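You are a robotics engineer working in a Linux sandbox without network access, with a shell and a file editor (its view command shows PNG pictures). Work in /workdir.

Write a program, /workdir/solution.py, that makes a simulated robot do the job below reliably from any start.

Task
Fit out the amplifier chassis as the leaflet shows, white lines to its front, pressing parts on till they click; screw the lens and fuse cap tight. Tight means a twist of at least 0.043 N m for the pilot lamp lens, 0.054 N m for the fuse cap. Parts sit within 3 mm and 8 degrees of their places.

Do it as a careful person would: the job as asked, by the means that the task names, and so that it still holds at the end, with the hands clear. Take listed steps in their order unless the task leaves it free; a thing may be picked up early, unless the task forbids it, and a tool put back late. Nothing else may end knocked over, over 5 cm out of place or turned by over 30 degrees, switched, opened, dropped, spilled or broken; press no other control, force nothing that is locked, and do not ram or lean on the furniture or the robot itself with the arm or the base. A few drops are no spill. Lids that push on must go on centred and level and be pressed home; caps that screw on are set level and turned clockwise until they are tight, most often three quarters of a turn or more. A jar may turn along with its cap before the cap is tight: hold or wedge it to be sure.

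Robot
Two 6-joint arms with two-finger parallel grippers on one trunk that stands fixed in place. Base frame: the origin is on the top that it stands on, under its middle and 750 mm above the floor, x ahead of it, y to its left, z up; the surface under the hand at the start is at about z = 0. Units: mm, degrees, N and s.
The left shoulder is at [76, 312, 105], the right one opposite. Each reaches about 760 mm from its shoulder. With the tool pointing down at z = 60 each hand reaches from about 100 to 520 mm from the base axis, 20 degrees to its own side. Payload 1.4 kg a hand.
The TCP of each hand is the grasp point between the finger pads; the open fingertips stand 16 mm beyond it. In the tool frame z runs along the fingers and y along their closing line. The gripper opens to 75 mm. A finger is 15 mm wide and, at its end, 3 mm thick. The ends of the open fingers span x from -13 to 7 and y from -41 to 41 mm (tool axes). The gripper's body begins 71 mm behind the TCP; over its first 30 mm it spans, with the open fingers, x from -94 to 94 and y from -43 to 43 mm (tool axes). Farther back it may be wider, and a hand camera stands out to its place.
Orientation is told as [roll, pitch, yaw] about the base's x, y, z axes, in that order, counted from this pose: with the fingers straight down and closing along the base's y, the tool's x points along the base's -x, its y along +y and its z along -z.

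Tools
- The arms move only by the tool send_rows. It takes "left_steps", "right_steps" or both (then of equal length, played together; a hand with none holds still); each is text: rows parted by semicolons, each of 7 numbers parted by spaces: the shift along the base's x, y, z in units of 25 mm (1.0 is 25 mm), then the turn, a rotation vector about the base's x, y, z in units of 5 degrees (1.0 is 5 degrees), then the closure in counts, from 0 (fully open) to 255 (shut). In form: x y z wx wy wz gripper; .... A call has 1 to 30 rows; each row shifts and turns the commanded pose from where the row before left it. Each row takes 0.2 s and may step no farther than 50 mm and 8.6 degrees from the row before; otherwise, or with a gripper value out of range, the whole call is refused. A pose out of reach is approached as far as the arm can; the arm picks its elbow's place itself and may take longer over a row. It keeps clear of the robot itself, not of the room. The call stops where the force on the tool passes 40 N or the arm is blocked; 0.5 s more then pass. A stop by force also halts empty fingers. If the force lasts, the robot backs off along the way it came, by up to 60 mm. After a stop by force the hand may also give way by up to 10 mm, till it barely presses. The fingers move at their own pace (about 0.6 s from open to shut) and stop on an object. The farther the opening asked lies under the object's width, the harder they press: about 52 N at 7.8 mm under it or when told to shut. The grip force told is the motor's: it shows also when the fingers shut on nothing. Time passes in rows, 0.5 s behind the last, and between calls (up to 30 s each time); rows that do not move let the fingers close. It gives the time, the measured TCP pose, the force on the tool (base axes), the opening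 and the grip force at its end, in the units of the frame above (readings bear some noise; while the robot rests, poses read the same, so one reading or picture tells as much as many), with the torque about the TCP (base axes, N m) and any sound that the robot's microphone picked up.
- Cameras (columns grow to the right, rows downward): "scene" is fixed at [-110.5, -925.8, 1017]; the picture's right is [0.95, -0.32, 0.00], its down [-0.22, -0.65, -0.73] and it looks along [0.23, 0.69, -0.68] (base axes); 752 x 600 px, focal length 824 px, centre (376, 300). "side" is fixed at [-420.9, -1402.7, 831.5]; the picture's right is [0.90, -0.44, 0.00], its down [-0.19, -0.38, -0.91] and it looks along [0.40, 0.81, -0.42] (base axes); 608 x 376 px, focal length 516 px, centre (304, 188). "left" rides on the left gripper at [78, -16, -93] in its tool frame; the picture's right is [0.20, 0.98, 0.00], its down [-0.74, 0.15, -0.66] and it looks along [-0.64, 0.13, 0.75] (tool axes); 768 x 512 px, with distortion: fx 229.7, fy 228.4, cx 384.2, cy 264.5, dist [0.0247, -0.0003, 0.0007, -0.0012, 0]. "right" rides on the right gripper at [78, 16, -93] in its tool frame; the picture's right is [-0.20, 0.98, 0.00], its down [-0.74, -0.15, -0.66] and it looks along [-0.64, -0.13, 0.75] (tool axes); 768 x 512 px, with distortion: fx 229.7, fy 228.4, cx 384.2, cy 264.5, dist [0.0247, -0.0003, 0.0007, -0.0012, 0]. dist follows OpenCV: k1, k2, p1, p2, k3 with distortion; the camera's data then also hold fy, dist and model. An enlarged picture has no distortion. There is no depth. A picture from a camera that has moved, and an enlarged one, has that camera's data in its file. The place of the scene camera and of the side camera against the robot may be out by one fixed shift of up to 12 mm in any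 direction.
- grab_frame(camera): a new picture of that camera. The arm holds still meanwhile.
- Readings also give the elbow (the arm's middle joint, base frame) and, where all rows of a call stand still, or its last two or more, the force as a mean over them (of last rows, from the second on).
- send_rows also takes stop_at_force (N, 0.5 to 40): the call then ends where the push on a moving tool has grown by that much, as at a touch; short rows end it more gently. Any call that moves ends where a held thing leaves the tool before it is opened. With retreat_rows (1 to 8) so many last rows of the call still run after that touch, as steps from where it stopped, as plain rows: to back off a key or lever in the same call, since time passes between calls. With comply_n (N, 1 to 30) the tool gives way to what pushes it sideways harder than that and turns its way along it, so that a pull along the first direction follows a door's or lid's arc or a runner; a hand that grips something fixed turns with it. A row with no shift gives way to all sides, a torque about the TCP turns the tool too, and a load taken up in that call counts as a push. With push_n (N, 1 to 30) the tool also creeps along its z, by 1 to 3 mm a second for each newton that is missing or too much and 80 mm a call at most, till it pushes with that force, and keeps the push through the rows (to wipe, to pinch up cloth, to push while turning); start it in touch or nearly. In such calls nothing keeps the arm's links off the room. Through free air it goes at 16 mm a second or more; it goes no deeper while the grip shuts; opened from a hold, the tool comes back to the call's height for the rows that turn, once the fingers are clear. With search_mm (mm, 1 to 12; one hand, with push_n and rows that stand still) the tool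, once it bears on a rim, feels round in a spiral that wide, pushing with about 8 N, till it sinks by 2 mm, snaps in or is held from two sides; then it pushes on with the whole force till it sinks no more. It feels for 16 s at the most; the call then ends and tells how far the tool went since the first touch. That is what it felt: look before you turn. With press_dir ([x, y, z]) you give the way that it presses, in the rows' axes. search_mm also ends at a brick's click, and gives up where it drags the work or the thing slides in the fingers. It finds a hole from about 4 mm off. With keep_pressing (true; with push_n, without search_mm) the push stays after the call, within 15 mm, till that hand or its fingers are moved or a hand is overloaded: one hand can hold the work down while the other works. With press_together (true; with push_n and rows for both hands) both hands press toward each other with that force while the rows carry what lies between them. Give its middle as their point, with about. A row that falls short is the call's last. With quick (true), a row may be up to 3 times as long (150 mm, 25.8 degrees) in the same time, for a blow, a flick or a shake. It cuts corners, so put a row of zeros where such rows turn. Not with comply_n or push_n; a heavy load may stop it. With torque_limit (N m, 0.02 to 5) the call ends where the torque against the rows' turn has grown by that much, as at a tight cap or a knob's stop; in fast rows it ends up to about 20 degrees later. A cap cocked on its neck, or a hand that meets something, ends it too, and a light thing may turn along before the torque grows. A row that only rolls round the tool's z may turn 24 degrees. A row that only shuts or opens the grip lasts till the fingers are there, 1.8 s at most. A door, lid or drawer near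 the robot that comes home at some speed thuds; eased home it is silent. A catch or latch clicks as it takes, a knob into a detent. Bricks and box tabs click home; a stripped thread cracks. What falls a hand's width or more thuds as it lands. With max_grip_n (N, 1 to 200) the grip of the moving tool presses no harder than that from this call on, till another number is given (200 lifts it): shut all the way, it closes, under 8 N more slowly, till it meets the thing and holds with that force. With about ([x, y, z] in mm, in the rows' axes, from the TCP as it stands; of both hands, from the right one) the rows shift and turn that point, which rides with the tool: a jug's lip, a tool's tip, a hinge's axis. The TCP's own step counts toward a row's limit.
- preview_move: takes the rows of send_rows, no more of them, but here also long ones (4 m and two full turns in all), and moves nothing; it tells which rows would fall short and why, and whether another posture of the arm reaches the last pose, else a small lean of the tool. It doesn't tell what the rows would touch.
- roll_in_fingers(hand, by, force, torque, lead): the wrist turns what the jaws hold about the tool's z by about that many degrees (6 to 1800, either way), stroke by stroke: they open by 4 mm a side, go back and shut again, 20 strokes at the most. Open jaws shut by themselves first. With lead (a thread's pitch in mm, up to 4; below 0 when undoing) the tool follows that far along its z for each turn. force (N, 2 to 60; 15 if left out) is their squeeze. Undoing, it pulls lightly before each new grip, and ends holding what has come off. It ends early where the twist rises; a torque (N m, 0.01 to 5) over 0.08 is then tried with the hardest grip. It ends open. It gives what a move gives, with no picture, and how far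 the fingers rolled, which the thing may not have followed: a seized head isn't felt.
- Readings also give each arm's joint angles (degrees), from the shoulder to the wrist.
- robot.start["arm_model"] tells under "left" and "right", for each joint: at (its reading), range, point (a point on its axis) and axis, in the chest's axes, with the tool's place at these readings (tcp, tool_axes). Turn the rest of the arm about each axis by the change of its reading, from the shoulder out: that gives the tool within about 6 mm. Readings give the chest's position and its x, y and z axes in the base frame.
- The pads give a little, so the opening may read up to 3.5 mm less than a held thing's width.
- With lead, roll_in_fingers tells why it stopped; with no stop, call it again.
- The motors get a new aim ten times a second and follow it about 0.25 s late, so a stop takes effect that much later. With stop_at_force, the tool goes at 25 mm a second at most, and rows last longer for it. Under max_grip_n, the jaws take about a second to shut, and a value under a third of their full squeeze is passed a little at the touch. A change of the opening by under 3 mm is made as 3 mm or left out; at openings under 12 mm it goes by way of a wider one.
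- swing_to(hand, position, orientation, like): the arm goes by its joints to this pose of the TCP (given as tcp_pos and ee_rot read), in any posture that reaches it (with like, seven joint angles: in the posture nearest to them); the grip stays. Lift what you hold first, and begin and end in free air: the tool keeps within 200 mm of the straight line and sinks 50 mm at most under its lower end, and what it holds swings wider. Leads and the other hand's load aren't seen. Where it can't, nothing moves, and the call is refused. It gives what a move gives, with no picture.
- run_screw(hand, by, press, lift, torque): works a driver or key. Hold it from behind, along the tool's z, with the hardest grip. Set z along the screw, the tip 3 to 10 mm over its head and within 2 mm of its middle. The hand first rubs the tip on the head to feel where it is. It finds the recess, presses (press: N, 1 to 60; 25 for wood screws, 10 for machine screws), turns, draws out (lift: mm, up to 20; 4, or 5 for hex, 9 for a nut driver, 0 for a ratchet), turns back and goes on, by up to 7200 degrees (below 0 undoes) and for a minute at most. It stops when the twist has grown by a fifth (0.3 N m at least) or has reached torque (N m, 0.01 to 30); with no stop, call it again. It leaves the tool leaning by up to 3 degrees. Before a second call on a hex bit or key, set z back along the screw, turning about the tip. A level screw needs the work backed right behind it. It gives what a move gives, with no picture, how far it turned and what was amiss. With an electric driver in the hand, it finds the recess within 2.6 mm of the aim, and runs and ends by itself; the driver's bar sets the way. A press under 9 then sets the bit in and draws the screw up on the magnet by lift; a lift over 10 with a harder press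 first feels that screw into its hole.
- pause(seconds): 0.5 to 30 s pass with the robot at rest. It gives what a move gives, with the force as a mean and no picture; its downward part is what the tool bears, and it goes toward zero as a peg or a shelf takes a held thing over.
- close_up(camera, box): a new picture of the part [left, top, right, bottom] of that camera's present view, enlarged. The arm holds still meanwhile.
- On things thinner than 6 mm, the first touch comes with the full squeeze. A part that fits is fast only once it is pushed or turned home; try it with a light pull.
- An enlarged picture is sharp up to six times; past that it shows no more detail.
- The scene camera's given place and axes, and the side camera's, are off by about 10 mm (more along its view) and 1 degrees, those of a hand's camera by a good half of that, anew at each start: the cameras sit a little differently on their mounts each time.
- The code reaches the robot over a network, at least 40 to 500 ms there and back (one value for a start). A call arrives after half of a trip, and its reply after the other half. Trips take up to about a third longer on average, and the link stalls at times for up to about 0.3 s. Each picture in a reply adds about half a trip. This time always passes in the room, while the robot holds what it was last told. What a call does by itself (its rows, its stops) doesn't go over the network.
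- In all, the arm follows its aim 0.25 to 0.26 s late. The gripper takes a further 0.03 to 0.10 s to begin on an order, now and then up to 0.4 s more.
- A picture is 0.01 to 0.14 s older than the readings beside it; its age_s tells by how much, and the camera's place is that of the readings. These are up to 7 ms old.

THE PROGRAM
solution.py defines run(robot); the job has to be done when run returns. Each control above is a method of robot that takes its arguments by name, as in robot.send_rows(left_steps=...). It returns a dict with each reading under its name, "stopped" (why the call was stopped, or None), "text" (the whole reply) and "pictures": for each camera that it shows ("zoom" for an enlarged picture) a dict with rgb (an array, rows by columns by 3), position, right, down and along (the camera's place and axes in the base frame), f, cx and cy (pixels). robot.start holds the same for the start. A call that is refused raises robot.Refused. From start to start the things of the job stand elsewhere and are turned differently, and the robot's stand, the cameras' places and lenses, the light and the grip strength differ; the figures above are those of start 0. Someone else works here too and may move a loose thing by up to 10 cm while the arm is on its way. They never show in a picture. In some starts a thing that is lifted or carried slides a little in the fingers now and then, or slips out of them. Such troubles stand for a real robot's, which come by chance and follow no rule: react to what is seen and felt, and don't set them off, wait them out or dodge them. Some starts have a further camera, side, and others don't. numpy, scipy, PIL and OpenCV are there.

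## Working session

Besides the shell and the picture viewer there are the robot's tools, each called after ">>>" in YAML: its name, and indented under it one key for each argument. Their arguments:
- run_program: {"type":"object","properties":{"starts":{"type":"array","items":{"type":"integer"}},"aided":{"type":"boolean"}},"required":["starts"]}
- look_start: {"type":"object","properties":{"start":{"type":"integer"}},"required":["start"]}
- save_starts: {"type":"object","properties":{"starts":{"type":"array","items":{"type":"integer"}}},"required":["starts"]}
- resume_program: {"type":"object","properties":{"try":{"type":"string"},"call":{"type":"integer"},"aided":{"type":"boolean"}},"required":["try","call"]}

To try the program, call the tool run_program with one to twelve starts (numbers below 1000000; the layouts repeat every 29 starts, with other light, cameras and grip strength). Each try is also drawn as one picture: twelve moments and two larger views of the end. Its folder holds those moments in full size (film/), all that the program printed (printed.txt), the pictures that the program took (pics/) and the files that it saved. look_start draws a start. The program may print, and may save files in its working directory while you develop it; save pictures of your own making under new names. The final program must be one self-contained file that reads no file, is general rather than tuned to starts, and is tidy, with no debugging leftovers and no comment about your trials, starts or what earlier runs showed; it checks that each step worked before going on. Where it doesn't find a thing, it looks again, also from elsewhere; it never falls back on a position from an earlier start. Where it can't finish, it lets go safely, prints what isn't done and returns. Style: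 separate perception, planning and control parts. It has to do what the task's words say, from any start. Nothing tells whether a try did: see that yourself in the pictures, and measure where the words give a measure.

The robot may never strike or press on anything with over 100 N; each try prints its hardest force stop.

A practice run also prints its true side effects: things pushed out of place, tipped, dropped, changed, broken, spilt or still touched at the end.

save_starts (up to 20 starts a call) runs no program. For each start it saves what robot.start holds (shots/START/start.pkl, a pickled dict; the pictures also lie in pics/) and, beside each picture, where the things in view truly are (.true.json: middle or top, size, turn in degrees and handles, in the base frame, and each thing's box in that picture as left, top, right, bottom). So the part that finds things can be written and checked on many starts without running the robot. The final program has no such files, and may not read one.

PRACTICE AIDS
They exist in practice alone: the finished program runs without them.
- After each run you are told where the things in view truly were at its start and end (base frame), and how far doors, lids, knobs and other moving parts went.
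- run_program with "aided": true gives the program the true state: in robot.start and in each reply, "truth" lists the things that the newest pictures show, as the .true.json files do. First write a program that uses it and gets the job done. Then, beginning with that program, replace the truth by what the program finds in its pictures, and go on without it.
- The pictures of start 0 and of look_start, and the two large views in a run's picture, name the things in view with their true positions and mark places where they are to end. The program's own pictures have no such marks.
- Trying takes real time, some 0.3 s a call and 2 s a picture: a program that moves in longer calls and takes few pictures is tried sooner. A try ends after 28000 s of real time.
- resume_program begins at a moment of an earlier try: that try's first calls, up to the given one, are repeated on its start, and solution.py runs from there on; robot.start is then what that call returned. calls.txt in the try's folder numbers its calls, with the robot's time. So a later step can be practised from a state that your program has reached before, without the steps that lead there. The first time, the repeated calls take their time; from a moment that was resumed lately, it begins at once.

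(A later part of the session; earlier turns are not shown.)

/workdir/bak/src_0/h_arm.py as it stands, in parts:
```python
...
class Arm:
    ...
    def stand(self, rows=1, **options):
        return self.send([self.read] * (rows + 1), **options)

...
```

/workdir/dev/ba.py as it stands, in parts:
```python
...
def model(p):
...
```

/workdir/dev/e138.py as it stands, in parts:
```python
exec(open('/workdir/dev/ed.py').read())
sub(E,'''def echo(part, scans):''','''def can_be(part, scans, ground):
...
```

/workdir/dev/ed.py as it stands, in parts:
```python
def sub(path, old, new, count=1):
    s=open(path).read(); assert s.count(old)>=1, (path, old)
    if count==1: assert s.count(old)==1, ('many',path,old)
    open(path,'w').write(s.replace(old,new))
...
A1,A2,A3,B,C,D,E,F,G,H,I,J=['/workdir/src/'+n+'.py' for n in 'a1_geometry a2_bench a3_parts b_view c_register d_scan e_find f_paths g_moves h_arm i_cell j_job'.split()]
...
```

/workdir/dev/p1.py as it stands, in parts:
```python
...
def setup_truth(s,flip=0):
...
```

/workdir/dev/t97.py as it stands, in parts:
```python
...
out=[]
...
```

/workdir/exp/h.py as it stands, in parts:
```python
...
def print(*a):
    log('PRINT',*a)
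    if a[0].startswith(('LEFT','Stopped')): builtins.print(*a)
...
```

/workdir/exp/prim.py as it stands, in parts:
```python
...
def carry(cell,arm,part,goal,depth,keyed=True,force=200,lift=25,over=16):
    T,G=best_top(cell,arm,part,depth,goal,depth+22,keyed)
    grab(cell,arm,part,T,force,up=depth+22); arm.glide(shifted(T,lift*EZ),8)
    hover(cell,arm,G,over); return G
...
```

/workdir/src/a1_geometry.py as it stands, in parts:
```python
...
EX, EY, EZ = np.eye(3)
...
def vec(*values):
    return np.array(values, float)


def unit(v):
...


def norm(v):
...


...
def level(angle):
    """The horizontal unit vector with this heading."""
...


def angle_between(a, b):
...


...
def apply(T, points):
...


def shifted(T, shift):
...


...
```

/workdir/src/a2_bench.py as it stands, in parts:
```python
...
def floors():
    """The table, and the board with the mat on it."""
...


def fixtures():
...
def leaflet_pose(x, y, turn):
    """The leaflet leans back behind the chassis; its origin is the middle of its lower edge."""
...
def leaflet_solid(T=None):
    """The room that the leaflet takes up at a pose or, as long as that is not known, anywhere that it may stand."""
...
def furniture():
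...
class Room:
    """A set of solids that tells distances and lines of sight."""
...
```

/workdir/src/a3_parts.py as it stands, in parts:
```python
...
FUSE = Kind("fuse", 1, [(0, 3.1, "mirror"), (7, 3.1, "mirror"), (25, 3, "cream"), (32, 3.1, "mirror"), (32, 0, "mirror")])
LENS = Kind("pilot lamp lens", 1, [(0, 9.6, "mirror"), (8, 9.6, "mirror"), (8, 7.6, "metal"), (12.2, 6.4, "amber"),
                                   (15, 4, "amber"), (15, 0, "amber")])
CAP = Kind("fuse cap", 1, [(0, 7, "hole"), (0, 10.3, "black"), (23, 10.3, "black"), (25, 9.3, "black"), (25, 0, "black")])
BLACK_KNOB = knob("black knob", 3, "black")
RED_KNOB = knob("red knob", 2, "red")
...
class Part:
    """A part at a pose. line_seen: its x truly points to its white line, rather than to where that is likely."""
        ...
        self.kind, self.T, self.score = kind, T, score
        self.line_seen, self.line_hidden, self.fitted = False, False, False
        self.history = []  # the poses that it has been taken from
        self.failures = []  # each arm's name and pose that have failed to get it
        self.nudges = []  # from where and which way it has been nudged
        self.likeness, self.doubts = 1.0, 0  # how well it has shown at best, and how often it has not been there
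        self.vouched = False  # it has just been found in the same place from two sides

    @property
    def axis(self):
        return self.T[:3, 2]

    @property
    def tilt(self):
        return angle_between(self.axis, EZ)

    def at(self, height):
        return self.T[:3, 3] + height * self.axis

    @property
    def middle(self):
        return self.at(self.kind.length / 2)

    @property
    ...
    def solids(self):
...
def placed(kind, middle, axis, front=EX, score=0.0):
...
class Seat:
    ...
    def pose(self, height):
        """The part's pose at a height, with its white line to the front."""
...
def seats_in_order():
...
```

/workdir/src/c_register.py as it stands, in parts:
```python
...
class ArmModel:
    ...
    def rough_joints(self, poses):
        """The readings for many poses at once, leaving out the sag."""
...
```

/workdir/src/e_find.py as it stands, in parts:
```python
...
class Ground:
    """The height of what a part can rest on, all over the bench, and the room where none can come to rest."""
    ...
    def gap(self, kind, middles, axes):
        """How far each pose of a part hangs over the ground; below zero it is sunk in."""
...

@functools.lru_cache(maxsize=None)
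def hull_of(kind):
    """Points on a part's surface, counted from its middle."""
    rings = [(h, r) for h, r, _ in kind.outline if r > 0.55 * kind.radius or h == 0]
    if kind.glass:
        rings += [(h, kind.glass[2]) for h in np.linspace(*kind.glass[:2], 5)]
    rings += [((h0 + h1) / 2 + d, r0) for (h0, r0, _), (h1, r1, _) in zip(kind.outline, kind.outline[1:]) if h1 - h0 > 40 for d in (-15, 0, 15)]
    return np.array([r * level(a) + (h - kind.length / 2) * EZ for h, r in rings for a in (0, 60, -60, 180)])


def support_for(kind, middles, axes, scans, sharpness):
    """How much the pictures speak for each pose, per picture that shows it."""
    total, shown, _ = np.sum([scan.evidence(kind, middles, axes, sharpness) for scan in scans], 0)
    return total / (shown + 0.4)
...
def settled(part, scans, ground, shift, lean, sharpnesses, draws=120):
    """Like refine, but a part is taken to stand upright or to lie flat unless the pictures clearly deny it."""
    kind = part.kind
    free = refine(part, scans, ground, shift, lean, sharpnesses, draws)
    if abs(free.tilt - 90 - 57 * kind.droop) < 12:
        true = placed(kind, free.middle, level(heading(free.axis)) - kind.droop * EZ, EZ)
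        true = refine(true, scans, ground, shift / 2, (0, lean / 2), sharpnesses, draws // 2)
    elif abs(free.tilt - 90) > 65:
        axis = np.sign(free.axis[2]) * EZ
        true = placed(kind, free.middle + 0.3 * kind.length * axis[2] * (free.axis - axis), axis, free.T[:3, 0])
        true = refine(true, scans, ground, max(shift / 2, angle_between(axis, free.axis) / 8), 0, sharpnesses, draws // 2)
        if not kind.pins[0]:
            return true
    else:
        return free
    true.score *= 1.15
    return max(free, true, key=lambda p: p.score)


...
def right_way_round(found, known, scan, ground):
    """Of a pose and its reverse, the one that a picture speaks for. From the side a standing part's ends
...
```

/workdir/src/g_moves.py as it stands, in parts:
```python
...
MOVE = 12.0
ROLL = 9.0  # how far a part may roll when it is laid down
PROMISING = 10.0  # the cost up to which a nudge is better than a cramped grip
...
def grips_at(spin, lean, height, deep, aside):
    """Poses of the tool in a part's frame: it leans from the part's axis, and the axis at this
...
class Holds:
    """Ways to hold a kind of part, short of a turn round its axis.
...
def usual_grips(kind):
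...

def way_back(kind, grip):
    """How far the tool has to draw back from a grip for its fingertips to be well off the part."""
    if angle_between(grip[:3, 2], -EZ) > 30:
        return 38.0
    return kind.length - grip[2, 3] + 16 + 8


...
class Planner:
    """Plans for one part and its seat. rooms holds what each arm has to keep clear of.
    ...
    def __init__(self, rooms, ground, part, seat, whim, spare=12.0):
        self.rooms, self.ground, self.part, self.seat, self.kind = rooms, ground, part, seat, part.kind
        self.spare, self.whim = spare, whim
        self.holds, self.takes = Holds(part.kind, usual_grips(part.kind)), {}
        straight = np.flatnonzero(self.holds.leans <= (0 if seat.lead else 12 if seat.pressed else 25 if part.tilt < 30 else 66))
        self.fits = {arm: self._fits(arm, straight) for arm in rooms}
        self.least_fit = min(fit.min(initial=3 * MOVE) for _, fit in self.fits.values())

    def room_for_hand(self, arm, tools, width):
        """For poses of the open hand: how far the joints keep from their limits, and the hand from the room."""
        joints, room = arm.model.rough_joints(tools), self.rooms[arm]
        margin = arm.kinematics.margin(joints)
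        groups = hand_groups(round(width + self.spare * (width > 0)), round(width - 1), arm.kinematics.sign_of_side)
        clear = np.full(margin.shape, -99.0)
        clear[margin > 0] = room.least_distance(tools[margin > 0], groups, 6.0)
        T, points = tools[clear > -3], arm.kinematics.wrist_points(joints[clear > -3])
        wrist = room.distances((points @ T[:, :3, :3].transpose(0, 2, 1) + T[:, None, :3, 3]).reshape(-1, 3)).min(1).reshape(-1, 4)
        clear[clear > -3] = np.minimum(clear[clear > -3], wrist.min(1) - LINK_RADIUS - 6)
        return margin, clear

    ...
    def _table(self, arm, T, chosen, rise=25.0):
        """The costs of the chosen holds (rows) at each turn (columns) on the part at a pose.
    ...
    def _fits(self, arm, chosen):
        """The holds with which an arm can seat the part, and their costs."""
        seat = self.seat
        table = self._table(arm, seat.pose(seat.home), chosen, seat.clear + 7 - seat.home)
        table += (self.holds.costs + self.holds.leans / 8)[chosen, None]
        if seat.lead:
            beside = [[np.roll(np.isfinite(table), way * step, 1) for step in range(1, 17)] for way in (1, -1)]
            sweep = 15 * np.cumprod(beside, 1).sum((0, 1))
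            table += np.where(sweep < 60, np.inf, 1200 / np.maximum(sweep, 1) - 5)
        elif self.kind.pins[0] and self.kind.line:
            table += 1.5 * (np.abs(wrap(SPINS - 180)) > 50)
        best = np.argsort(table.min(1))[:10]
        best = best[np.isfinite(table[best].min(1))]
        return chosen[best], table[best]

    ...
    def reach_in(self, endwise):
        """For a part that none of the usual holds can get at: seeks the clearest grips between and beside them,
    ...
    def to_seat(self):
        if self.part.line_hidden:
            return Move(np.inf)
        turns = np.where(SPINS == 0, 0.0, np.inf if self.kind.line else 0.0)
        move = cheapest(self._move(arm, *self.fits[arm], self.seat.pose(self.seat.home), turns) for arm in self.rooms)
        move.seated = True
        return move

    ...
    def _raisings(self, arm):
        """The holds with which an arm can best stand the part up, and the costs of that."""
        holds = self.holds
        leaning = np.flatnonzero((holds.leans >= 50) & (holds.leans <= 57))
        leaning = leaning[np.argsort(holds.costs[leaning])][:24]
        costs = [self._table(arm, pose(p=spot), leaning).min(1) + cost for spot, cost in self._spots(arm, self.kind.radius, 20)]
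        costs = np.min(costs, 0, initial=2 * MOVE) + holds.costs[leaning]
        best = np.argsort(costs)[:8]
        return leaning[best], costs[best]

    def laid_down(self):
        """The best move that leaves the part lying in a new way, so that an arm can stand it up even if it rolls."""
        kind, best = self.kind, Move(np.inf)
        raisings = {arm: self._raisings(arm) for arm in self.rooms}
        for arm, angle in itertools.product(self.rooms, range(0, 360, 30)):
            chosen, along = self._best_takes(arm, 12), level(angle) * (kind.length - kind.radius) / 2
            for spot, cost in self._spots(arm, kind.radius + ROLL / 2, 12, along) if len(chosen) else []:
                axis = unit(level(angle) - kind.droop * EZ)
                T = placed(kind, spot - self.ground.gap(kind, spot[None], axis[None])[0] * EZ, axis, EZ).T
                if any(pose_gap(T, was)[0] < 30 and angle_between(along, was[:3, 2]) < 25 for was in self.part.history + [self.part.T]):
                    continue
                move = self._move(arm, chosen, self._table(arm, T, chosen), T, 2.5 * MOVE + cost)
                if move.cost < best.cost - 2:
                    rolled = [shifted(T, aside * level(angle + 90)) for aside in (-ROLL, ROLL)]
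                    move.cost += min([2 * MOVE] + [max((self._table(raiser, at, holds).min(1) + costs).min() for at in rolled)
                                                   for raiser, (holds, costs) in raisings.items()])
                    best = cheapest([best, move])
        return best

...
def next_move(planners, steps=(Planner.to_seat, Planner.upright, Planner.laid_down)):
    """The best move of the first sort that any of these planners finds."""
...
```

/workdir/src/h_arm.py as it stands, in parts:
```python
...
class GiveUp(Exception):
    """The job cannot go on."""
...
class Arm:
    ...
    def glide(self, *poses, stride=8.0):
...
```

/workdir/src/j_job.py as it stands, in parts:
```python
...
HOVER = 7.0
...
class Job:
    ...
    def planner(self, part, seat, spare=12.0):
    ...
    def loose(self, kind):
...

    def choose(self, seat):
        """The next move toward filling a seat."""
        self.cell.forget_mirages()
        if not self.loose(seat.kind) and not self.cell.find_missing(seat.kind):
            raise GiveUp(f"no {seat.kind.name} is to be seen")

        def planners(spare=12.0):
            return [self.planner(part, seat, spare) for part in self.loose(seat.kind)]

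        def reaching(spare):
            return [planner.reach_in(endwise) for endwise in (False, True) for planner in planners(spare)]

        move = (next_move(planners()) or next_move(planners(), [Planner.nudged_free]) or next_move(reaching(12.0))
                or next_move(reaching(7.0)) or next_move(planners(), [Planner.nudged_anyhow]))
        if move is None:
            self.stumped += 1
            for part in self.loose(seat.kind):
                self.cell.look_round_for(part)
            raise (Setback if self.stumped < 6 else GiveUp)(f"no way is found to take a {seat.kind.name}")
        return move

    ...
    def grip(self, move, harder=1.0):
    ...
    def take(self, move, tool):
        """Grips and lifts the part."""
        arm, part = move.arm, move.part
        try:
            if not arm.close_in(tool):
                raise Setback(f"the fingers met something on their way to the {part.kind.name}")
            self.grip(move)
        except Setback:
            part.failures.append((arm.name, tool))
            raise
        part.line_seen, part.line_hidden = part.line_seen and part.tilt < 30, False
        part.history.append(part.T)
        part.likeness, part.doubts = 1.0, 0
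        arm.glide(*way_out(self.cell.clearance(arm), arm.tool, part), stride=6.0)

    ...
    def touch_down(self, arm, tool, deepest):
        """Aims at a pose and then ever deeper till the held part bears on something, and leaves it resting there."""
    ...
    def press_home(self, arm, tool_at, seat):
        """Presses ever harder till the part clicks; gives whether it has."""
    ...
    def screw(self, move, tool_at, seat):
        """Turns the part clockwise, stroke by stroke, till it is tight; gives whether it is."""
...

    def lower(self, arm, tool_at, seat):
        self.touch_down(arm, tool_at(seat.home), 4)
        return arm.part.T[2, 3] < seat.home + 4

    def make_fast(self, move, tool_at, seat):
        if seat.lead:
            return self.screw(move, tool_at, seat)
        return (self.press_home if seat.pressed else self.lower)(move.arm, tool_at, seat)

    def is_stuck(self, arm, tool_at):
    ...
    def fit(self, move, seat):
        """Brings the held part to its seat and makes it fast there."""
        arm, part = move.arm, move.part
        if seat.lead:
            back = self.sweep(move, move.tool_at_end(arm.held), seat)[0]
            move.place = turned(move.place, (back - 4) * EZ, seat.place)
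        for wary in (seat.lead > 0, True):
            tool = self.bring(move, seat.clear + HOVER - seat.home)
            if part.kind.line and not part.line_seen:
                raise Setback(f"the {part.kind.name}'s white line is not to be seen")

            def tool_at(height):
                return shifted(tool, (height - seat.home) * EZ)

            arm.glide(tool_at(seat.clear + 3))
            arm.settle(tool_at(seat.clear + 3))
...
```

View /workdir/v/pl.png

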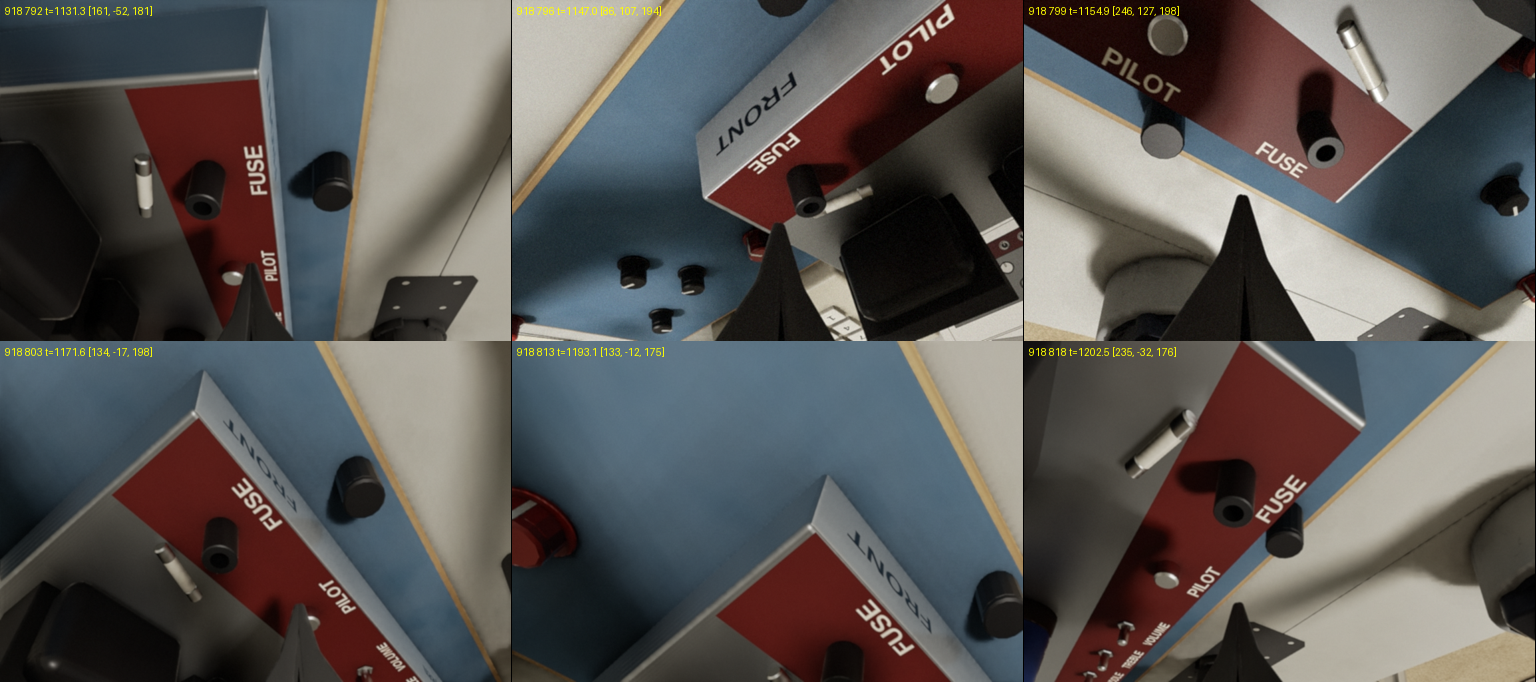

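```bash
cd /workdir
cat dev/p1.py | head -60; cat dev/ed.py; cat exp/h.py; cat b.sh l.sh
```

```text
exec(open('/workdir/dev/lib.py').read())
F={}
for n in 'ab': F.update(pickle.load(open(f'/workdir/dev/found{n}.pkl','rb')))
KN={k.name:k for k in KINDS}
class A:
    def __init__(s,name,st,x):
        s.name=name; s.kinematics=Kinematics(st['arm_model'][name],st['chest position']); s.model=ArmModel(s.kinematics,vec(260,120,0)); s.model.x=x
        s.foot=s.model.on_bench(s.kinematics.base*(1,1,0)); s.q=vec(50*s.kinematics.sign_of_side,-28,108,80,0,0)
    solids=Arm.solids; stand=Arm.stand_solids
def setup(s):
    st=pickle.load(open(f'/workdir/shots/{s}/start.pkl','rb')); D=data(SURVEY[s])
    arms=[A(n,st,D['x'][n]) for n in('left','right')]
    parts=[]
    for n in('left','right'):
        for name,T,sc,l in F[s,n]:
            p=Part(KN[name],T,sc); p.line_seen=l; parts.append(p)
    parts.append(Part(FUSE,pose(p=FUSE_STAND*(1,1,0)+9*EZ)))
    if s==23:
        parts.append(placed(POWER,vec(165,441,15.5),level(115))); parts.append(placed(PREAMP,vec(67,253,37),unit(vec(-0.3,0.1,0.9))))
    return arms,parts
def setup_truth(s,flip=0):
    st=pickle.load(open(f'/workdir/shots/{s}/start.pkl','rb')); x=np.zeros(25); x[14]=120-CY[s]
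    arms=[A(n,st,x.copy()) for n in('left','right')]; parts=[]; rnd=np.random.default_rng(s)
    kinds={v:k for k,v in NAMES.items() if 'knob' not in k.name}
    for t in truth(s):
        k=next((k for n,k in kinds.items() if t['name'].startswith(n)),None)
        if k is None or any(norm(p.middle-t['p'])<9 for p in parts): continue
        if t['tilt']<50: parts.append(placed(k,t['p'],EZ,level(t['yaw']-90))); parts[-1].line_seen=True
        else: parts.append(placed(k,t['p'],level(t['yaw']+90+180*((flip+rnd.integers(2))%2)),-EZ))
    for k in (BLACK_KNOB,)*3+(RED_KNOB,)*2+(CAP,LENS,FUSE):
        while sum(p.kind is k for p in parts)<k.count:
            p=Part(k,pose(rot(EZ*rnd.uniform(0,360)),FUSE_STAND*(1,1,0)+9*EZ if k is FUSE else (rnd.uniform(-105,75),rnd.uniform(-440,-230),9))); p.line_seen=True
            if k is FUSE or all(overlap(p,o)<-12 for o in parts): parts.append(p)
    return arms,parts
if __name__=='__main__':
  ground=Ground(); random=np.random.default_rng(0)
  for s in [int(a) for a in sys.argv[1].split(',')]:
    arms,parts=setup(s); print('=== layout',s,CY[s]); n=0; T0=time.time()
    for seat in leaflet():
        for step in range(5):
            t0=time.time(); options=[p for p in parts if p.kind is seat.kind and not p.fitted]
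            if not options: print(seat.name,'no part'); break
            pl=[]
            for p in options:
                base=floors()+fixtures()+furniture()+[so for o in parts if o is not p for so in o.solids()]
                rooms={a:Room(base+a.stand()+arms[1-i].solids()) for i,a in enumerate(arms)}
                pl.append(Planner(rooms,ground,p,seat,0.0))
            if not any(x.can_be_taken() for x in pl):
                for x in pl: x.reach_in()
                print('   reach in')
            for how in('to_seat','upright','laid_down'):
                m=cheapest(getattr(x,how)() for x in pl)
                if np.isfinite(m.cost): break
            if not np.isfinite(m.cost): print('  ',seat.name,seat.kind.name,'NO MOVE',[(p.middle.round().tolist(),round(p.tilt),x.can_be_taken(),[len(f[0]) for f in x.fits.values()]) for p,x in zip(options,pl)],f'{time.time()-t0:.1f}s'); break
            p=m.part; tool=p.T@m.grip; t2=m.place@m.grip; n+=1
            print(f"   {seat.kind.name[:8]:8s} {how:9s} {m.arm.name[0]} c{m.cost:.1f} from {p.middle.round()} t{p.tilt:.0f} lean {angle_between(m.grip[:3,2],-EZ):.0f} h{m.grip[2,3]:.0f} tool {angle_between(tool[:3,2],-EZ):.0f}->{angle_between(t2[:3,2],-EZ):.0f} to {m.place[:3,3].round()} {time.time()-t0:.1f}s")
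            p.T=m.place
            if m.seated: p.fitted=True; break
    print('moves',n,f'cpu {time.time()-T0:.0f}')
def sub(path, old, new, count=1):
    s=open(path).read(); assert s.count(old)>=1, (path, old)
    if count==1: assert s.count(old)==1, ('many',path,old)
    open(path,'w').write(s.replace(old,new))
def between(path, a, b, new):
    s=open(path).read(); i=s.index(a); j=s.index(b,i) if b else len(s)
    open(path,'w').write(s[:i]+new+s[j:])
A1,A2,A3,B,C,D,E,F,G,H,I,J=['/workdir/src/'+n+'.py' for n in 'a1_geometry a2_bench a3_parts b_view c_register d_scan e_find f_paths g_moves h_arm i_cell j_job'.split()]
HH='/workdir/exp/h.py'

# ---------------------------------------------------------------- development harness
import resource, pickle, time, builtins, traceback, os
np.set_printoptions(precision=1,suppress=True,linewidth=190)
_out=open('log.txt','w'); _pk=open('views.pkl','wb')
START=int(os.getcwd().split('start')[-1]) if 'start' in os.getcwd() else 0
CYS={0:100,1:200,2:100,3:200,4:200,5:200,6:200,7:50,8:100,9:200,10:100,11:150,12:200,13:200,14:150,15:50,16:100,17:100,18:150,19:200,20:200,21:200,22:200,23:150,24:100,25:100,26:100,27:50,28:150}
NAMES={POWER:'power',RECTIFIER:'rect',CAPACITOR:'filter',PREAMP:'preamp',SHIELD:'tube sh',FUSE:'mains',LENS:'pilot',CAP:'fuse cap',BLACK_KNOB:'ampl',RED_KNOB:'ampl'}
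class H: t=0; calls=0; truth=[]; n=0; job=None; loud=False; t0=time.time()
def log(*a): builtins.print(f'{H.calls:4d} {H.t:5.0f}',*[re.sub(' +',' ',str(x)).replace('[ ','[') if isinstance(x,np.ndarray) else x for x in a],file=_out,flush=True)
def print(*a):
    log('PRINT',*a)
    if a[0].startswith(('LEFT','Stopped')): builtins.print(*a)
def usage(): r=resource.getrusage(0); return f'cpu {r.ru_utime+r.ru_stime:.0f} mem {r.ru_maxrss//1024} real {time.time()-H.t0:.0f}'
class Spy:
    def __init__(s,robot): s.robot=robot; s.start=robot.start; s.Refused=robot.Refused
    def __getattr__(s,n):
        f=getattr(s.robot,n)
        def g(**k):
            H.calls+=1
            try: r=f(**k)
            except s.Refused as e: log('   REFUSED',str(e)[:300]); raise
            H.t=r.get('t',H.t)
            if r.get('truth'): H.truth=r['truth']
            if n not in('grab_frame','close_up'):
                x=' | '.join(l for l in r['text'].split('\n') if not l.startswith(('left_','right_','chest','t:','truth')) and l.strip() and "joints allow" not in l and not l.startswith("head pan") and not l.startswith('stops so far'))
                if x: log('   >',x[:260])
            return r
        return g
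def true_of(part):
    ts=[(vec(*t['centre'])-(259.0,CYS[START%29],0),t) for t in H.truth if t['name'].startswith(NAMES[part.kind]) and 'centre' in t]
    if not ts: return None
    p,t=min(ts,key=lambda x:norm(x[0]-part.middle)); return p,t['yaw']-90,t['tilt']
def tell(part):
    s=f"{part.kind.name[:9]} {re.sub(' +',' ',str(part.middle))} t{part.tilt:.1f}"+(f" l{heading(part.T[:3,0]):.0f}{'' if part.line_seen else '?'}" if part.kind.line else ''); t=true_of(part)
    if t and norm(t[0]-part.middle)<25: s+=f" | err {re.sub(' +',' ',str(part.middle-t[0]))} t{t[2]}"+(f" dl{wrap(heading(part.T[:3,0])-t[1]):.0f}" if part.kind.line and t[2]<30 else '')
    return s
def keep(view,tag,**more):
    d={k:v for k,v in view.__dict__.items() if k!='rgb'}; H.n+=1
    d.update(more,tag=tag,n=H.n,call=H.calls,shot=dict(view.shot.__dict__),truth=H.truth,jpg=cv2.imencode('.jpg',view.rgb[...,::-1],[cv2.IMWRITE_JPEG_QUALITY,95])[1],
             parts=[(p.kind.name,p.T.copy(),p.line_seen,p.fitted) for p in H.job.cell.parts])
    pickle.dump(d,_pk); _pk.flush(); return f'#{H.n}'
class _P(pickle.Pickler):
    def persistent_id(s,o):
        if isinstance(o,Spy): return 'robot'
        if isinstance(o,Kind): return 'kind:'+o.name
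        if isinstance(o,Ground): return 'ground'
        if isinstance(o,type) and globals().get(o.__name__) is o and o.__module__==Spy.__module__: return o.__name__
class _U(pickle.Unpickler):
    def persistent_load(s,n):
        if n.startswith('kind:'): return next(k for k in KINDS if k.name==n[5:])
        return s.spy if n=='robot' else Ground() if n=='ground' else globals()[n]
def checkpoint(): _P(open(f'ck_{H.calls}.pkl','wb')).dump((H.calls,H.job))
def restore(robot,path):
    u=_U(open(path,'rb')); u.spy=Spy(robot); H.calls,H.job=u.load(); H.job.cell.__dict__.setdefault('mirages',[])
    for p in H.job.cell.parts: p.__dict__.setdefault('doubts',0); p.__dict__.setdefault('nudges',[])
    return H.job
def hook(owner,name):
    def deco(f):
        old=owner[name] if isinstance(owner,dict) else getattr(owner,name)
        def new(*a,**k): return f(old,*a,**k)
        owner.__setitem__(name,new) if isinstance(owner,dict) else setattr(owner,name,new)
    return deco
def st(arm):
    r=arm.reply; T=arm.tool; A=arm.aimed
    s=f"F{vec(*r[arm.name+'_force'])} Mz{r[arm.name+'_moment'][2]:.2f} gap{arm.gap:.1f} g{r[arm.name+'_gripper_force']:.0f} aim{A[:3,3]-T[:3,3]}"
    return re.sub(' +',' ',(f"foot{arm.part.T[:3,3]} t{arm.part.tilt:.1f} " if arm.part else f"tcp{T[:3,3]} ")+s).replace('[ ','[')
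G=globals()
@hook(Cell,'scan_of')
def _(old,cell,arm,whole,view,target,without=None):
    s=old(cell,arm,whole,view,target,without); s.tag=keep(view,'scan',arm=arm.name,target=target,placed=whole.placed,without=next((i for i,p in enumerate(cell.parts) if p is without),None))
    s.tag+=('' if whole.placed else ' unplaced')+f' cam{norm(whole.eye-arm.model.camera(whole.shot)[:3,3]):.1f}'; return s
@hook(Cell,'overview')
def _(old,cell,arm):
    T=arm.tool; v=old(cell,arm); d=arm.tool[:3,3]-T[:3,3]
    if norm(d)>1.5 and not cell.unseen[arm.name]: log('   model moved',d)
    return v
@hook(G,'find_again')
def _(old,part,scan,ground,others):
    m=part.middle; r=old(part,scan,ground,others); log('  again',scan.tag,r,f'moved {norm(part.middle-m):.1f} like {likeness(part,[scan]):.2f}',tell(part)); pickle.dump(dict(tag='result',n=H.n,kind=part.kind.name,T=part.T),_pk); return r
@hook(G,'find_in_hand')
def _(old,part,tool,scan):
    m=part.middle; r=old(part,tool,scan); log('  inhand',scan.tag,'SLID' if r else '','by',part.middle-m,f'like {likeness(part,[scan]):.2f}',tell(part)); pickle.dump(dict(tag='result',n=H.n,kind=part.kind.name,T=part.T),_pk); return r
@hook(G,'find_in_place')
def _(old,part,scans):
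    r=old(part,scans); log('  inplace',scans[0].tag,r,f'like {likeness(part,scans):.2f}',tell(part)); pickle.dump(dict(tag='result',n=H.n,kind=part.kind.name,T=part.T),_pk); return r
@hook(Cell,'get_sight_of')
def _(old,cell,arm,part):
    r=old(cell,arm,part)
    if r: log('  sight from',apply(arm.tool,arm.lens[:3,3])-part.middle)
    return r
@hook(Cell,'survey')
def _(old,cell,arm):
    n=len(cell.parts); old(cell,arm); log('SURVEY',arm.name,arm.model.x[:6],'leaflet',None if cell.leaflet is None else vec(*cell.leaflet[:2,3],heading(cell.leaflet[:3,0])),'missing',{k.name:c for k,c in cell.missing().items() if c and (k in LAID_OUT[arm.name] or k is FUSE)},usage())
    for p in cell.parts[n:]: log('    ',tell(p),f'sc{p.score:.0f}')
@hook(Cell,'search')
def _(old,cell,kind,near,*a,**k):
    log(' SEARCH',kind.name,near); before=list(cell.parts); r=old(cell,kind,near,*a,**k); log(' searched',r,[tell(p) for p in cell.parts if p not in before]); return r
@hook(Job,'fill')
def _(old,job,seat):
    checkpoint(); log('SEAT',seat.name,seat.kind.name,usage()); old(job,seat)
@hook(Job,'take')
def _(old,job,m,tool): old(job,m,tool); log('  taken',st(m.arm))
@hook(Job,'nudge')
def _(old,job,m,tool):
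    H.loud=True
    try: old(job,m,tool)
    finally: H.loud=False
@hook(Job,'approach')
def _(old,job,m):
    tool=m.part.T@m.grip; log(' TAKE',m.arm.name,'SEAT' if m.seated else 'park' if m.stroke is None else 'ROLL',f"c{m.cost:.1f}",m.part.middle,f"t{m.part.tilt:.0f} lean{angle_between(m.grip[:3,2],-EZ):.0f} h{m.grip[2,3]:.0f} gap{m.gap:.0f} tool{angle_between(tool[:3,2],-EZ):.0f}>{angle_between((m.place@m.grip)[:3,2],-EZ):.0f} to",m.place[:3,3],f't{angle_between(m.place[:3,2],EZ):.0f}')
    r=old(job,m)
    if r is None: log('  replan')
    return r
@hook(Arm,'grip')
def _(old,arm,part,force):
    T=arm.tool; old(arm,part,force); log('  grip moved',arm.tool[:3,3]-T[:3,3],st(arm))
@hook(Arm,'release')
def _(old,arm,gap,gently=False):
    T=arm.tool; s=st(arm); old(arm,gap,gently); log('  release',s,'moved',arm.tool[:3,3]-T[:3,3])
@hook(Arm,'press')
def _(old,arm,q,force): r=old(arm,q,force); log('  press',force,st(arm),'CLICK' if arm.clicked else ''); return r
@hook(Arm,'close_in')
def _(old,arm,T,*a):
    n=H.calls; r=old(arm,T,*a); d=(inv(T)@arm.tool)[:3,3]
    if not r or norm(d)>1.5: log('    close_in',r,H.calls-n,d,st(arm))
    return r
@hook(Cell,'get_clear')
def _(old,cell,arm):
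    T=arm.tool; old(cell,arm); log('   get_clear',arm.name,arm.tool[:3,3]-T[:3,3])
@hook(Arm,'twist')
def _(old,arm,poses,torque):
    T=arm.tool; r=old(arm,poses,torque); log('  twist',f'{len(poses)*6} got {-heading((arm.tool@inv(T))[:3,0])%360:.0f}',r,st(arm)); return r
@hook(Arm,'glide')
def _(old,arm,*poses,**k):
    old(arm,*poses,**k)
    if H.loud: log('    glide',len(poses),st(arm))
@hook(Arm,'settle')
def _(old,arm,T,*a):
    d=pose_gap(arm.tool,T); n=H.calls; loud,H.loud=H.loud,False; old(arm,T,*a); H.loud=loud; e=pose_gap(arm.tool,T)
    if max(e)>1.2 or H.loud: log(f'    settle {d[0]:.1f}/{d[1]:.1f} > {e[0]:.1f}/{e[1]:.1f} in {H.calls-n}')
@hook(Arm,'rub')
def _(old,arm,poses,force): old(arm,poses,force); log('    rub',force,st(arm))
for _n in('slip_past','touch_down','is_stuck','is_caught'):
    @hook(Job,_n)
    def _(old,job,*a,_n=_n):
        loud,H.loud=H.loud,True
        try: r=old(job,*a)
        finally: H.loud=loud
        log('  '+_n,r); return r
@hook(Job,'sweep')
def _(old,*a): r=old(*a); log('  sweep',r); return r
@hook(Cell,'travel')
def _(old,cell,arm,goal,gap=None):
    t=H.t; old(cell,arm,goal,gap); d=pose_gap(arm.tool,arm.model.tool(goal))
    if d[0]>5 or H.t-t>14: log(f'   travel off {d[0]:.1f}/{d[1]:.1f} {H.t-t:.0f}s',arm.q,goal)
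@hook(Arm,'picture')
def _(old,arm,box=None):
    T=arm.read; v=old(arm,box); d=pose_gap(T,arm.read)
    if box is None: H.creep.append(d)
    if d[0]>1.2: log(f'   crept {d[0]:.1f}/{d[1]:.1f}')
    return v
H.creep=[]
SUBSETS=None
def run(robot):
    cv2.setNumThreads(1); job=H.job=Job(Spy(robot))
    try:
        if SUBSETS: job.seats=[job.seats[i] for i in SUBSETS[START//29%len(SUBSETS)]]
        try: job.run()
        except (Setback,GiveUp) as reason: print(f"Stopped: {reason}.")
        job.finish(); log('creep',np.median(H.creep,0)*10,np.max(H.creep,0)*10); print('LEFT',[s.name for s in job.seats],usage())
    except Exception: log(traceback.format_exc()); builtins.print('EXC')
#!/bin/sh
# ./b.sh NAME: src + logging harness + exp/NAME.py ; ./b.sh alone: the deliverable
if [ -z "$1" ]; then cat src/*.py > solution.py; else cat src/*.py exp/h.py exp/$1.py > solution.py; fi; python -c "import ast;ast.parse(open('solution.py').read())"
#!/bin/sh
# ./l.sh RUN START [from] [to] [width]
grep -v "joints allow a turn" runs/$1_start$2/log.txt | grep -v "^ *[0-9]* *[0-9]*      [a-z]* .* sc[0-9]*$" | cut -c1-${5:-170} | sed -n "${3:-1},${4:-9999}p"
```

```bash
cd /workdir && cat > /tmp/e1.py <<'E'
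exec(open('/workdir/dev/ed.py').read())
sub(A3,'''    def at(self, height):
        return self.T[:3, 3] + height * self.axis
''','''    @property
    def lies_low(self):
        """Whether it lies so flat that the fingertips have to go down to the floor for it."""
        return self.kind is FUSE and self.tilt > 60

    def at(self, height):
        return self.T[:3, 3] + height * self.axis
''')
sub(G,'''def way_back(kind, grip):''','''@functools.lru_cache(maxsize=None)
def pinches(kind):
    """Grips for a thin part that lies on a floor: the fingertips' lower corner reaches just as far as its underside."""
    rows = []
    for lean in (sign * lean for lean in (45, 50, 57, 66, 78, 90, 105, 120) for sign in (1, -1)):
        cos, sin = math.cos(math.radians(lean)), math.sin(math.radians(lean))
        deep = 16 + (max(6 * cos * np.sign(sin), -9 * cos * np.sign(sin)) - kind.radius + 0.2) / abs(sin)
        rows += [(0, lean, height, deep, 0) for height in np.arange(0, kind.length, 1.5)]
    grips = grips_at(*np.array(rows).T)
    return grips[np.isfinite(Holds(kind, grips).costs)]


def way_back(kind, grip):''')
sub(G,'''ROLL = 9.0 ''','''GRAZE = 2.0  # by how much the fingertips may aim into the floor beside a thin part
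SLIDE = 7.0  # how far a part that has been pinched off a floor is left to slide home by itself
ROLL = 9.0 ''')
sub(G,'''        self.holds, self.takes = Holds(part.kind, usual_grips(part.kind)), {}
''','''        self.holds, self.takes = Holds(part.kind, (pinches if part.lies_low else usual_grips)(part.kind)), {}
        self.graze, self.end = pose(p=GRAZE * part.lies_low * EZ), seat.home + SLIDE * part.lies_low
''')
sub(G,'''        joints, room = arm.model.rough_joints(tools), self.rooms[arm]
''','''        joints, room, tools = arm.model.rough_joints(tools), self.rooms[arm], self.graze @ tools
''')
sub(G,"table = self._table(arm, seat.pose(seat.home), chosen, seat.clear + 7 - seat.home)","table = self._table(arm, seat.pose(self.end), chosen, seat.clear + 7 - self.end)")
sub(G,"self.seat.pose(self.seat.home), turns)","self.seat.pose(self.end), turns)")
sub(E,'''    if not kind.pins[0]:
        best = right_way_round(best, part, scan, ground)
''','''    if kind is FUSE:  # its ends are alike
        best = placed(kind, best.middle, best.axis * np.sign(best.axis @ (part.axis + 2 * EZ)), part.T[:3, 0])
    elif not kind.pins[0]:
        best = right_way_round(best, part, scan, ground)
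''')
sub(J,'''    def choose(self, seat):
''','''    def choose_end(self, part, seat):
        """Either end of a lying fuse may become its top; takes the one by which it is better brought to its seat."""
        options = []
        for T in [placed(part.kind, part.middle, way * part.axis, EZ).T for way in (1, -1)]:
            part.T = T
            options.append((self.planner(part, seat).to_seat().cost, T))
        part.T = min(options, key=lambda option: option[0])[1]

    def choose(self, seat):
''')
sub(J,'''            raise GiveUp(f"no {seat.kind.name} is to be seen")
''','''            raise GiveUp(f"no {seat.kind.name} is to be seen")
        for part in self.loose(seat.kind):
            if part.lies_low:
                self.choose_end(part, seat)
''')
sub(J,'''            self.grip(move)
        except Setback:
            part.failures''','''            if part.lies_low:
                arm.glide(shifted(tool, -2 * GRAZE * EZ), stride=2.0)
            self.grip(move)
        except Setback:
            part.failures''')
sub(J,'''    def lower(self, arm, tool_at, seat):
        self.touch_down(arm, tool_at(seat.home), 4)
        return arm.part.T[2, 3] < seat.home + 4

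    def make_fast(self, move, tool_at, seat):
        if seat.lead:
            return self.screw(move, tool_at, seat)
        return (self.press_home if seat.pressed else self.lower)(move.arm, tool_at, seat)
''','''    def lower(self, arm, tool_at, end):
        self.touch_down(arm, tool_at(end), 4)
        return arm.part.T[2, 3] < end + 4

    def make_fast(self, move, tool_at, seat):
        if seat.lead:
            return self.screw(move, tool_at, seat)
        return self.press_home(move.arm, tool_at, seat) if seat.pressed else self.lower(move.arm, tool_at, move.place[2, 3])
''')
sub(J,'''        arm, part = move.arm, move.part
        if seat.lead:
            back''','''        arm, part, end = move.arm, move.part, move.place[2, 3]
        if seat.lead:
            back''')
sub(J,"seat.clear + HOVER - seat.home)","seat.clear + HOVER - end)")
sub(J,"return shifted(tool, (height - seat.home) * EZ)","return shifted(tool, (height - end) * EZ)")
E
python /tmp/e1.py && cat > dev/t130.py <<'E'
import sys
ARGS=sys.argv[1:]; sys.argv=['x']
exec(open('/workdir/dev/p1.py').read().split("if __name__")[0])
ground=Ground()
h=Holds(FUSE,pinches(FUSE)); print(len(h.costs), [(int(l),round(c,1)) for l,c in zip(h.leans,h.costs)][:40:3])
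def chain(s,k,si,x,y,h,axis=None):
    arms,parts=setup_truth(s); seats=seats_in_order(); seat=seats[si]
    parts=[Part(t.kind,t.pose(t.home)) for t in seats[:si]]+[p for p in parts if p.kind in (LENS,CAP,BLACK_KNOB,RED_KNOB) and p.kind is not k and norm((p.middle-(x,y,0))[:2])>30]
    ax=unit(level(h)-k.droop*EZ) if axis is None else axis
    p=placed(k,vec(x,y,100),ax,EZ if axis is None else EX); p.T=shifted(p.T,-ground.gap(k,p.middle[None],p.axis[None])[0]*EZ); out=[]; t=time.time()
    for step in range(6):
        def pl(spare=12): return [Planner({a:Room(floors()+fixtures()+furniture()+[leaflet_solid(leaflet_pose(150,20,0))]+[so for o in parts for so in o.solids()]+a.stand()+arms[1-i].solids()) for i,a in enumerate(arms)},ground,p,seat,0.0,spare)]
        if p.lies_low:
            o=[]
            for T in [placed(k,p.middle,w*p.axis,EZ).T for w in (1,-1)]: p.T=T; o.append((pl()[0].to_seat().cost,T))
            p.T=min(o,key=lambda o:o[0])[1]
        m=next_move(pl()); how='usual'
        if m is None: m=next_move(pl(),[Planner.nudged_free]); how='nudge'
        if m is None: m=next_move([x.reach_in(e) for e in (0,1) for x in pl(12)]); how='r12'
        if m is None: m=next_move([x.reach_in(e) for e in (0,1) for x in pl(7)]); how='r7'
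        if m is None: m=next_move(pl(),[Planner.nudged_anyhow]); how='anyhow'
        if m is None: out.append('NO MOVE'); break
        g=m.grip; tip=apply(g,vec(7,0,16)),apply(g,vec(-8,0,16)); low=min(tip,key=lambda q:apply(p.T,q)[2])
        p.nudges+=[(p.middle,EX)]*(m.stroke is not None); p.history.append(p.T); p.T=m.place; out.append(f'{how}:{m.arm.name[0]}{m.cost:.0f} L{angle_between(g[:3,2],-EZ):.0f} h{low[2]:.0f}>'+('SEAT' if m.seated else f'{p.middle.round().astype(int)}t{p.tilt:.0f}'))
        if m.seated: break
    print(s,k.name,(x,y,h),*out,f'{time.time()-t:.0f}s',flush=True)
if ARGS[0]=='fuse':
    for s,x,y,h in [(19,-30,-157,72),(19,-30,-157,0),(19,-60,-125,20),(19,-105,-100,90),(19,-105,50,10),(7,-60,215,30),(7,-30,30,90),(0,-70,300,60),(0,-60,95,0),(18,-150,100,45),(18,-20,-80,120),(0,-60,-215,0)]: chain(s,FUSE,10,x,y,h)
else:
    for k,si in ((LENS,11),(CAP,12),(BLACK_KNOB,14)):
        for s,x,y in ((0,-40,-280),(19,-25,-130)):
            chain(s,k,si,x,y,30); chain(s,k,si,x,y,0,-EZ)
E
(timeout 280 python dev/t130.py fuse > /tmp/a.txt 2>&1 &  timeout 280 python dev/t130.py other > /tmp/b.txt 2>&1; wait); cat /tmp/a.txt /tmp/b.txt
```

```text
274 [(45, np.float64(4.3)), (45, np.float64(4.1)), (45, np.float64(3.9)), (45, np.float64(4.1)), (45, np.float64(4.3)), (45, np.float64(5.6)), (45, np.float64(1.9)), (45, np.float64(2.6)), (45, np.float64(4.6)), (45, np.float64(4.8)), (45, np.float64(6.9)), (50, np.float64(4.5)), (50, np.float64(4.3)), (50, np.float64(4.3))]
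19 fuse (-30, -157, 72) usual:l60 L90 h24>[ -95 -275   12]t90 usual:r20 L50 h28>SEAT 5s
19 fuse (-30, -157, 0) usual:r62 L105 h23>[ -95 -290   12]t90 usual:r60 L90 h24>[ -95 -290   12]t90 usual:r20 L50 h28>SEAT 15s
19 fuse (-60, -125, 20) usual:l60 L90 h24>[ -95 -275   12]t90 usual:r20 L50 h28>SEAT 9s
19 fuse (-105, -100, 90) nudge:l-6 L84 h18>[-112 -100   12]t90 usual:l60 L90 h24>[ -95 -275   12]t90 usual:r20 L50 h28>SEAT 21s
274 [(45, np.float64(4.3)), (45, np.float64(4.1)), (45, np.float64(3.9)), (45, np.float64(4.1)), (45, np.float64(4.3)), (45, np.float64(5.6)), (45, np.float64(1.9)), (45, np.float64(2.6)), (45, np.float64(4.6)), (45, np.float64(4.8)), (45, np.float64(6.9)), (50, np.float64(4.5)), (50, np.float64(4.3)), (50, np.float64(4.3))]
0 pilot lamp lens (-40, -280, 30) usual:r60 L90 h11>[ -50 -290   19]t90 usual:r60 L90 h-4>[ -50 -290   19]t90 usual:r42 L66 h14>[-20 -80  66]t0 usual:l19 L0 h2>SEAT 7s
```

```bash
cd /workdir && cat > /tmp/e2.py <<'E'
exec(open('/workdir/dev/ed.py').read())
sub(G,'''        """The holds with which an arm can best stand the part up, and the costs of that."""
        holds = self.holds
''','''        """The holds with which an arm can best stand the part up, a fuse at once in its seat, and the costs of that."""
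        if self.part.lies_low:
            return self.fits[arm][0], self.fits[arm][1].min(1)
        holds = self.holds
''')
sub(G,"max((self._table(raiser, at, holds).min(1) + costs).min() for at in rolled)\n                                                   for raiser, (holds, costs) in raisings.items()])","max((self._table(raiser, at, holds).min(1) + costs).min() for at in rolled)\n                                                   for raiser, (holds, costs) in raisings.items() if len(holds)])")
sub('/workdir/dev/t130.py',"        if m.seated: break\n","        if m.seated or time.time()-t>25: break\n")
sub('/workdir/dev/t130.py',"h=Holds(FUSE,pinches(FUSE)); print(len(h.costs), [(int(l),round(c,1)) for l,c in zip(h.leans,h.costs)][:40:3])\n","")
sub('/workdir/dev/t130.py',"[(19,-30,-157,72),(19,-30,-157,0),(19,-60,-125,20),(19,-105,-100,90),(19,-105,50,10),(7,-60,215,30),(7,-30,30,90),(0,-70,300,60),(0,-60,95,0),(18,-150,100,45),(18,-20,-80,120),(0,-60,-215,0)]","[(19,-30,-157,0),(7,-60,215,30),(7,-30,30,90),(0,-70,300,60),(0,-60,95,0),(18,-150,100,45),(18,-20,-80,120),(0,-60,-215,0),(19,-105,50,10)]")
sub('/workdir/dev/t130.py',"((LENS,11),(CAP,12),(BLACK_KNOB,14))","((BLACK_KNOB,14),(CAP,12),(LENS,11))")
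sub('/workdir/dev/t130.py',"((0,-40,-280),(19,-25,-130))","((0,-40,-280),)")
E
python /tmp/e2.py; export OMP_NUM_THREADS=1 OPENBLAS_NUM_THREADS=1; (timeout 130 python dev/t130.py fuse > /tmp/a.txt 2>&1 &  timeout 130 python dev/t130.py other > /tmp/b.txt 2>&1; wait); cat /tmp/a.txt /tmp/b.txt; uptime; ps aux --sort=-%cpu | head -4 | cut -c1-150
```

```text
19 fuse (-30, -157, 0) usual:r53 L90 h24>[ -95 -275   12]t90 usual:r20 L50 h28>SEAT 4s
7 fuse (-60, 215, 30) nudge:l2 L80 h18>[-63 221  12]t90 usual:l54 L78 h19>[-50 415  12]t90 usual:l20 L50 h26>SEAT 8s
7 fuse (-30, 30, 90) nudge:l0 L56 h18>[-36  30  62]t90 nudge:l-0 L74 h15>[-43  30  62]t90 usual:r63 L105 h12>[-110  -80   12]t90 usual:l55 L90 h24>[-95 415  12]t90 usual:l20 L50 h26>SEAT 15s
0 fuse (-70, 300, 60) usual:l52 L78 h20>[-65 370  12]t90 usual:l20 L50 h26>SEAT 3s
0 fuse (-60, 95, 0) usual:l54 L105 h8>[-65 370  12]t90 usual:l20 L50 h26>SEAT 3s
18 fuse (-150, 100, 45) NO MOVE 12s
18 fuse (-20, -80, 120) usual:r54 L105 h11>[  40 -380   12]t90 usual:r19 L50 h26>SEAT 4s
0 fuse (-60, -215, 0) nudge:r-4 L106 h18>[ -60 -221   12]t90 nudge:r-6 L70 h15>[ -60 -227   12]t90 usual:r54 L105 h11>[  25 -350   12]t90 usual:r19 L50 h28>SEAT 20s
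0 black knob (-40, -280, 30) usual:r60 L105 h10>[ -35 -275   19]t99 usual:r60 L105 h10>[ -35 -260   19]t99 usual:r60 L105 h10>[ -35 -260   19]t99 usual:r60 L105 h10>[ -35 -260   19]t99 usual:r53 L66 h20>[-20 -65  68]t0 usual:l21 L0 h7>[-65 310  18]t0 11s
0 black knob (-40, -280, 0) anyhow:r117 L166 h0>[ -31 -280   18]t180 49s
0 fuse cap (-40, -280, 30) usual:r43 L90 h18>[ -35 -425   19]t90 usual:r23 L50 h13>[  70 -440   22]t0 usual:r5 L0 h12>SEAT 3s
0 fuse cap (-40, -280, 0) nudge:r-14 L166 h3>[ -33 -280   22]t180 nudge:r-17 L176 h4>[ -26 -280   22]t180 nudge:r-17 L170 h3>[ -19 -280   22]t180 27s
0 pilot lamp lens (-40, -280, 30) usual:r60 L90 h11>[ -50 -290   19]t90 usual:r60 L90 h-4>[ -50 -290   19]t90 usual:r42 L66 h14>[-20 -80  66]t0 usual:l19 L0 h2>SEAT 5s
0 pilot lamp lens (-40, -280, 0) anyhow:r12 L158 h0>[ -40 -273   14]t180 25s
 02:39:18 up 1 day,  1:10,  0 users,  load average: 1.93, 2.11, 1.45
USER       PID %CPU %MEM    VSZ   RSS TTY      STAT START   TIME COMMAND
root         1  0.7  0.4  68976 16360 ?        S<Ll Dec29  11:30 /process_api --firecracker-init --addr 0.0.0.0:2024 --max-ws-buffer-size 32768 --bloc
root     12992  0.7  0.0      0     0 ?        I    Dec29   3:42 [kdamond.0]
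```

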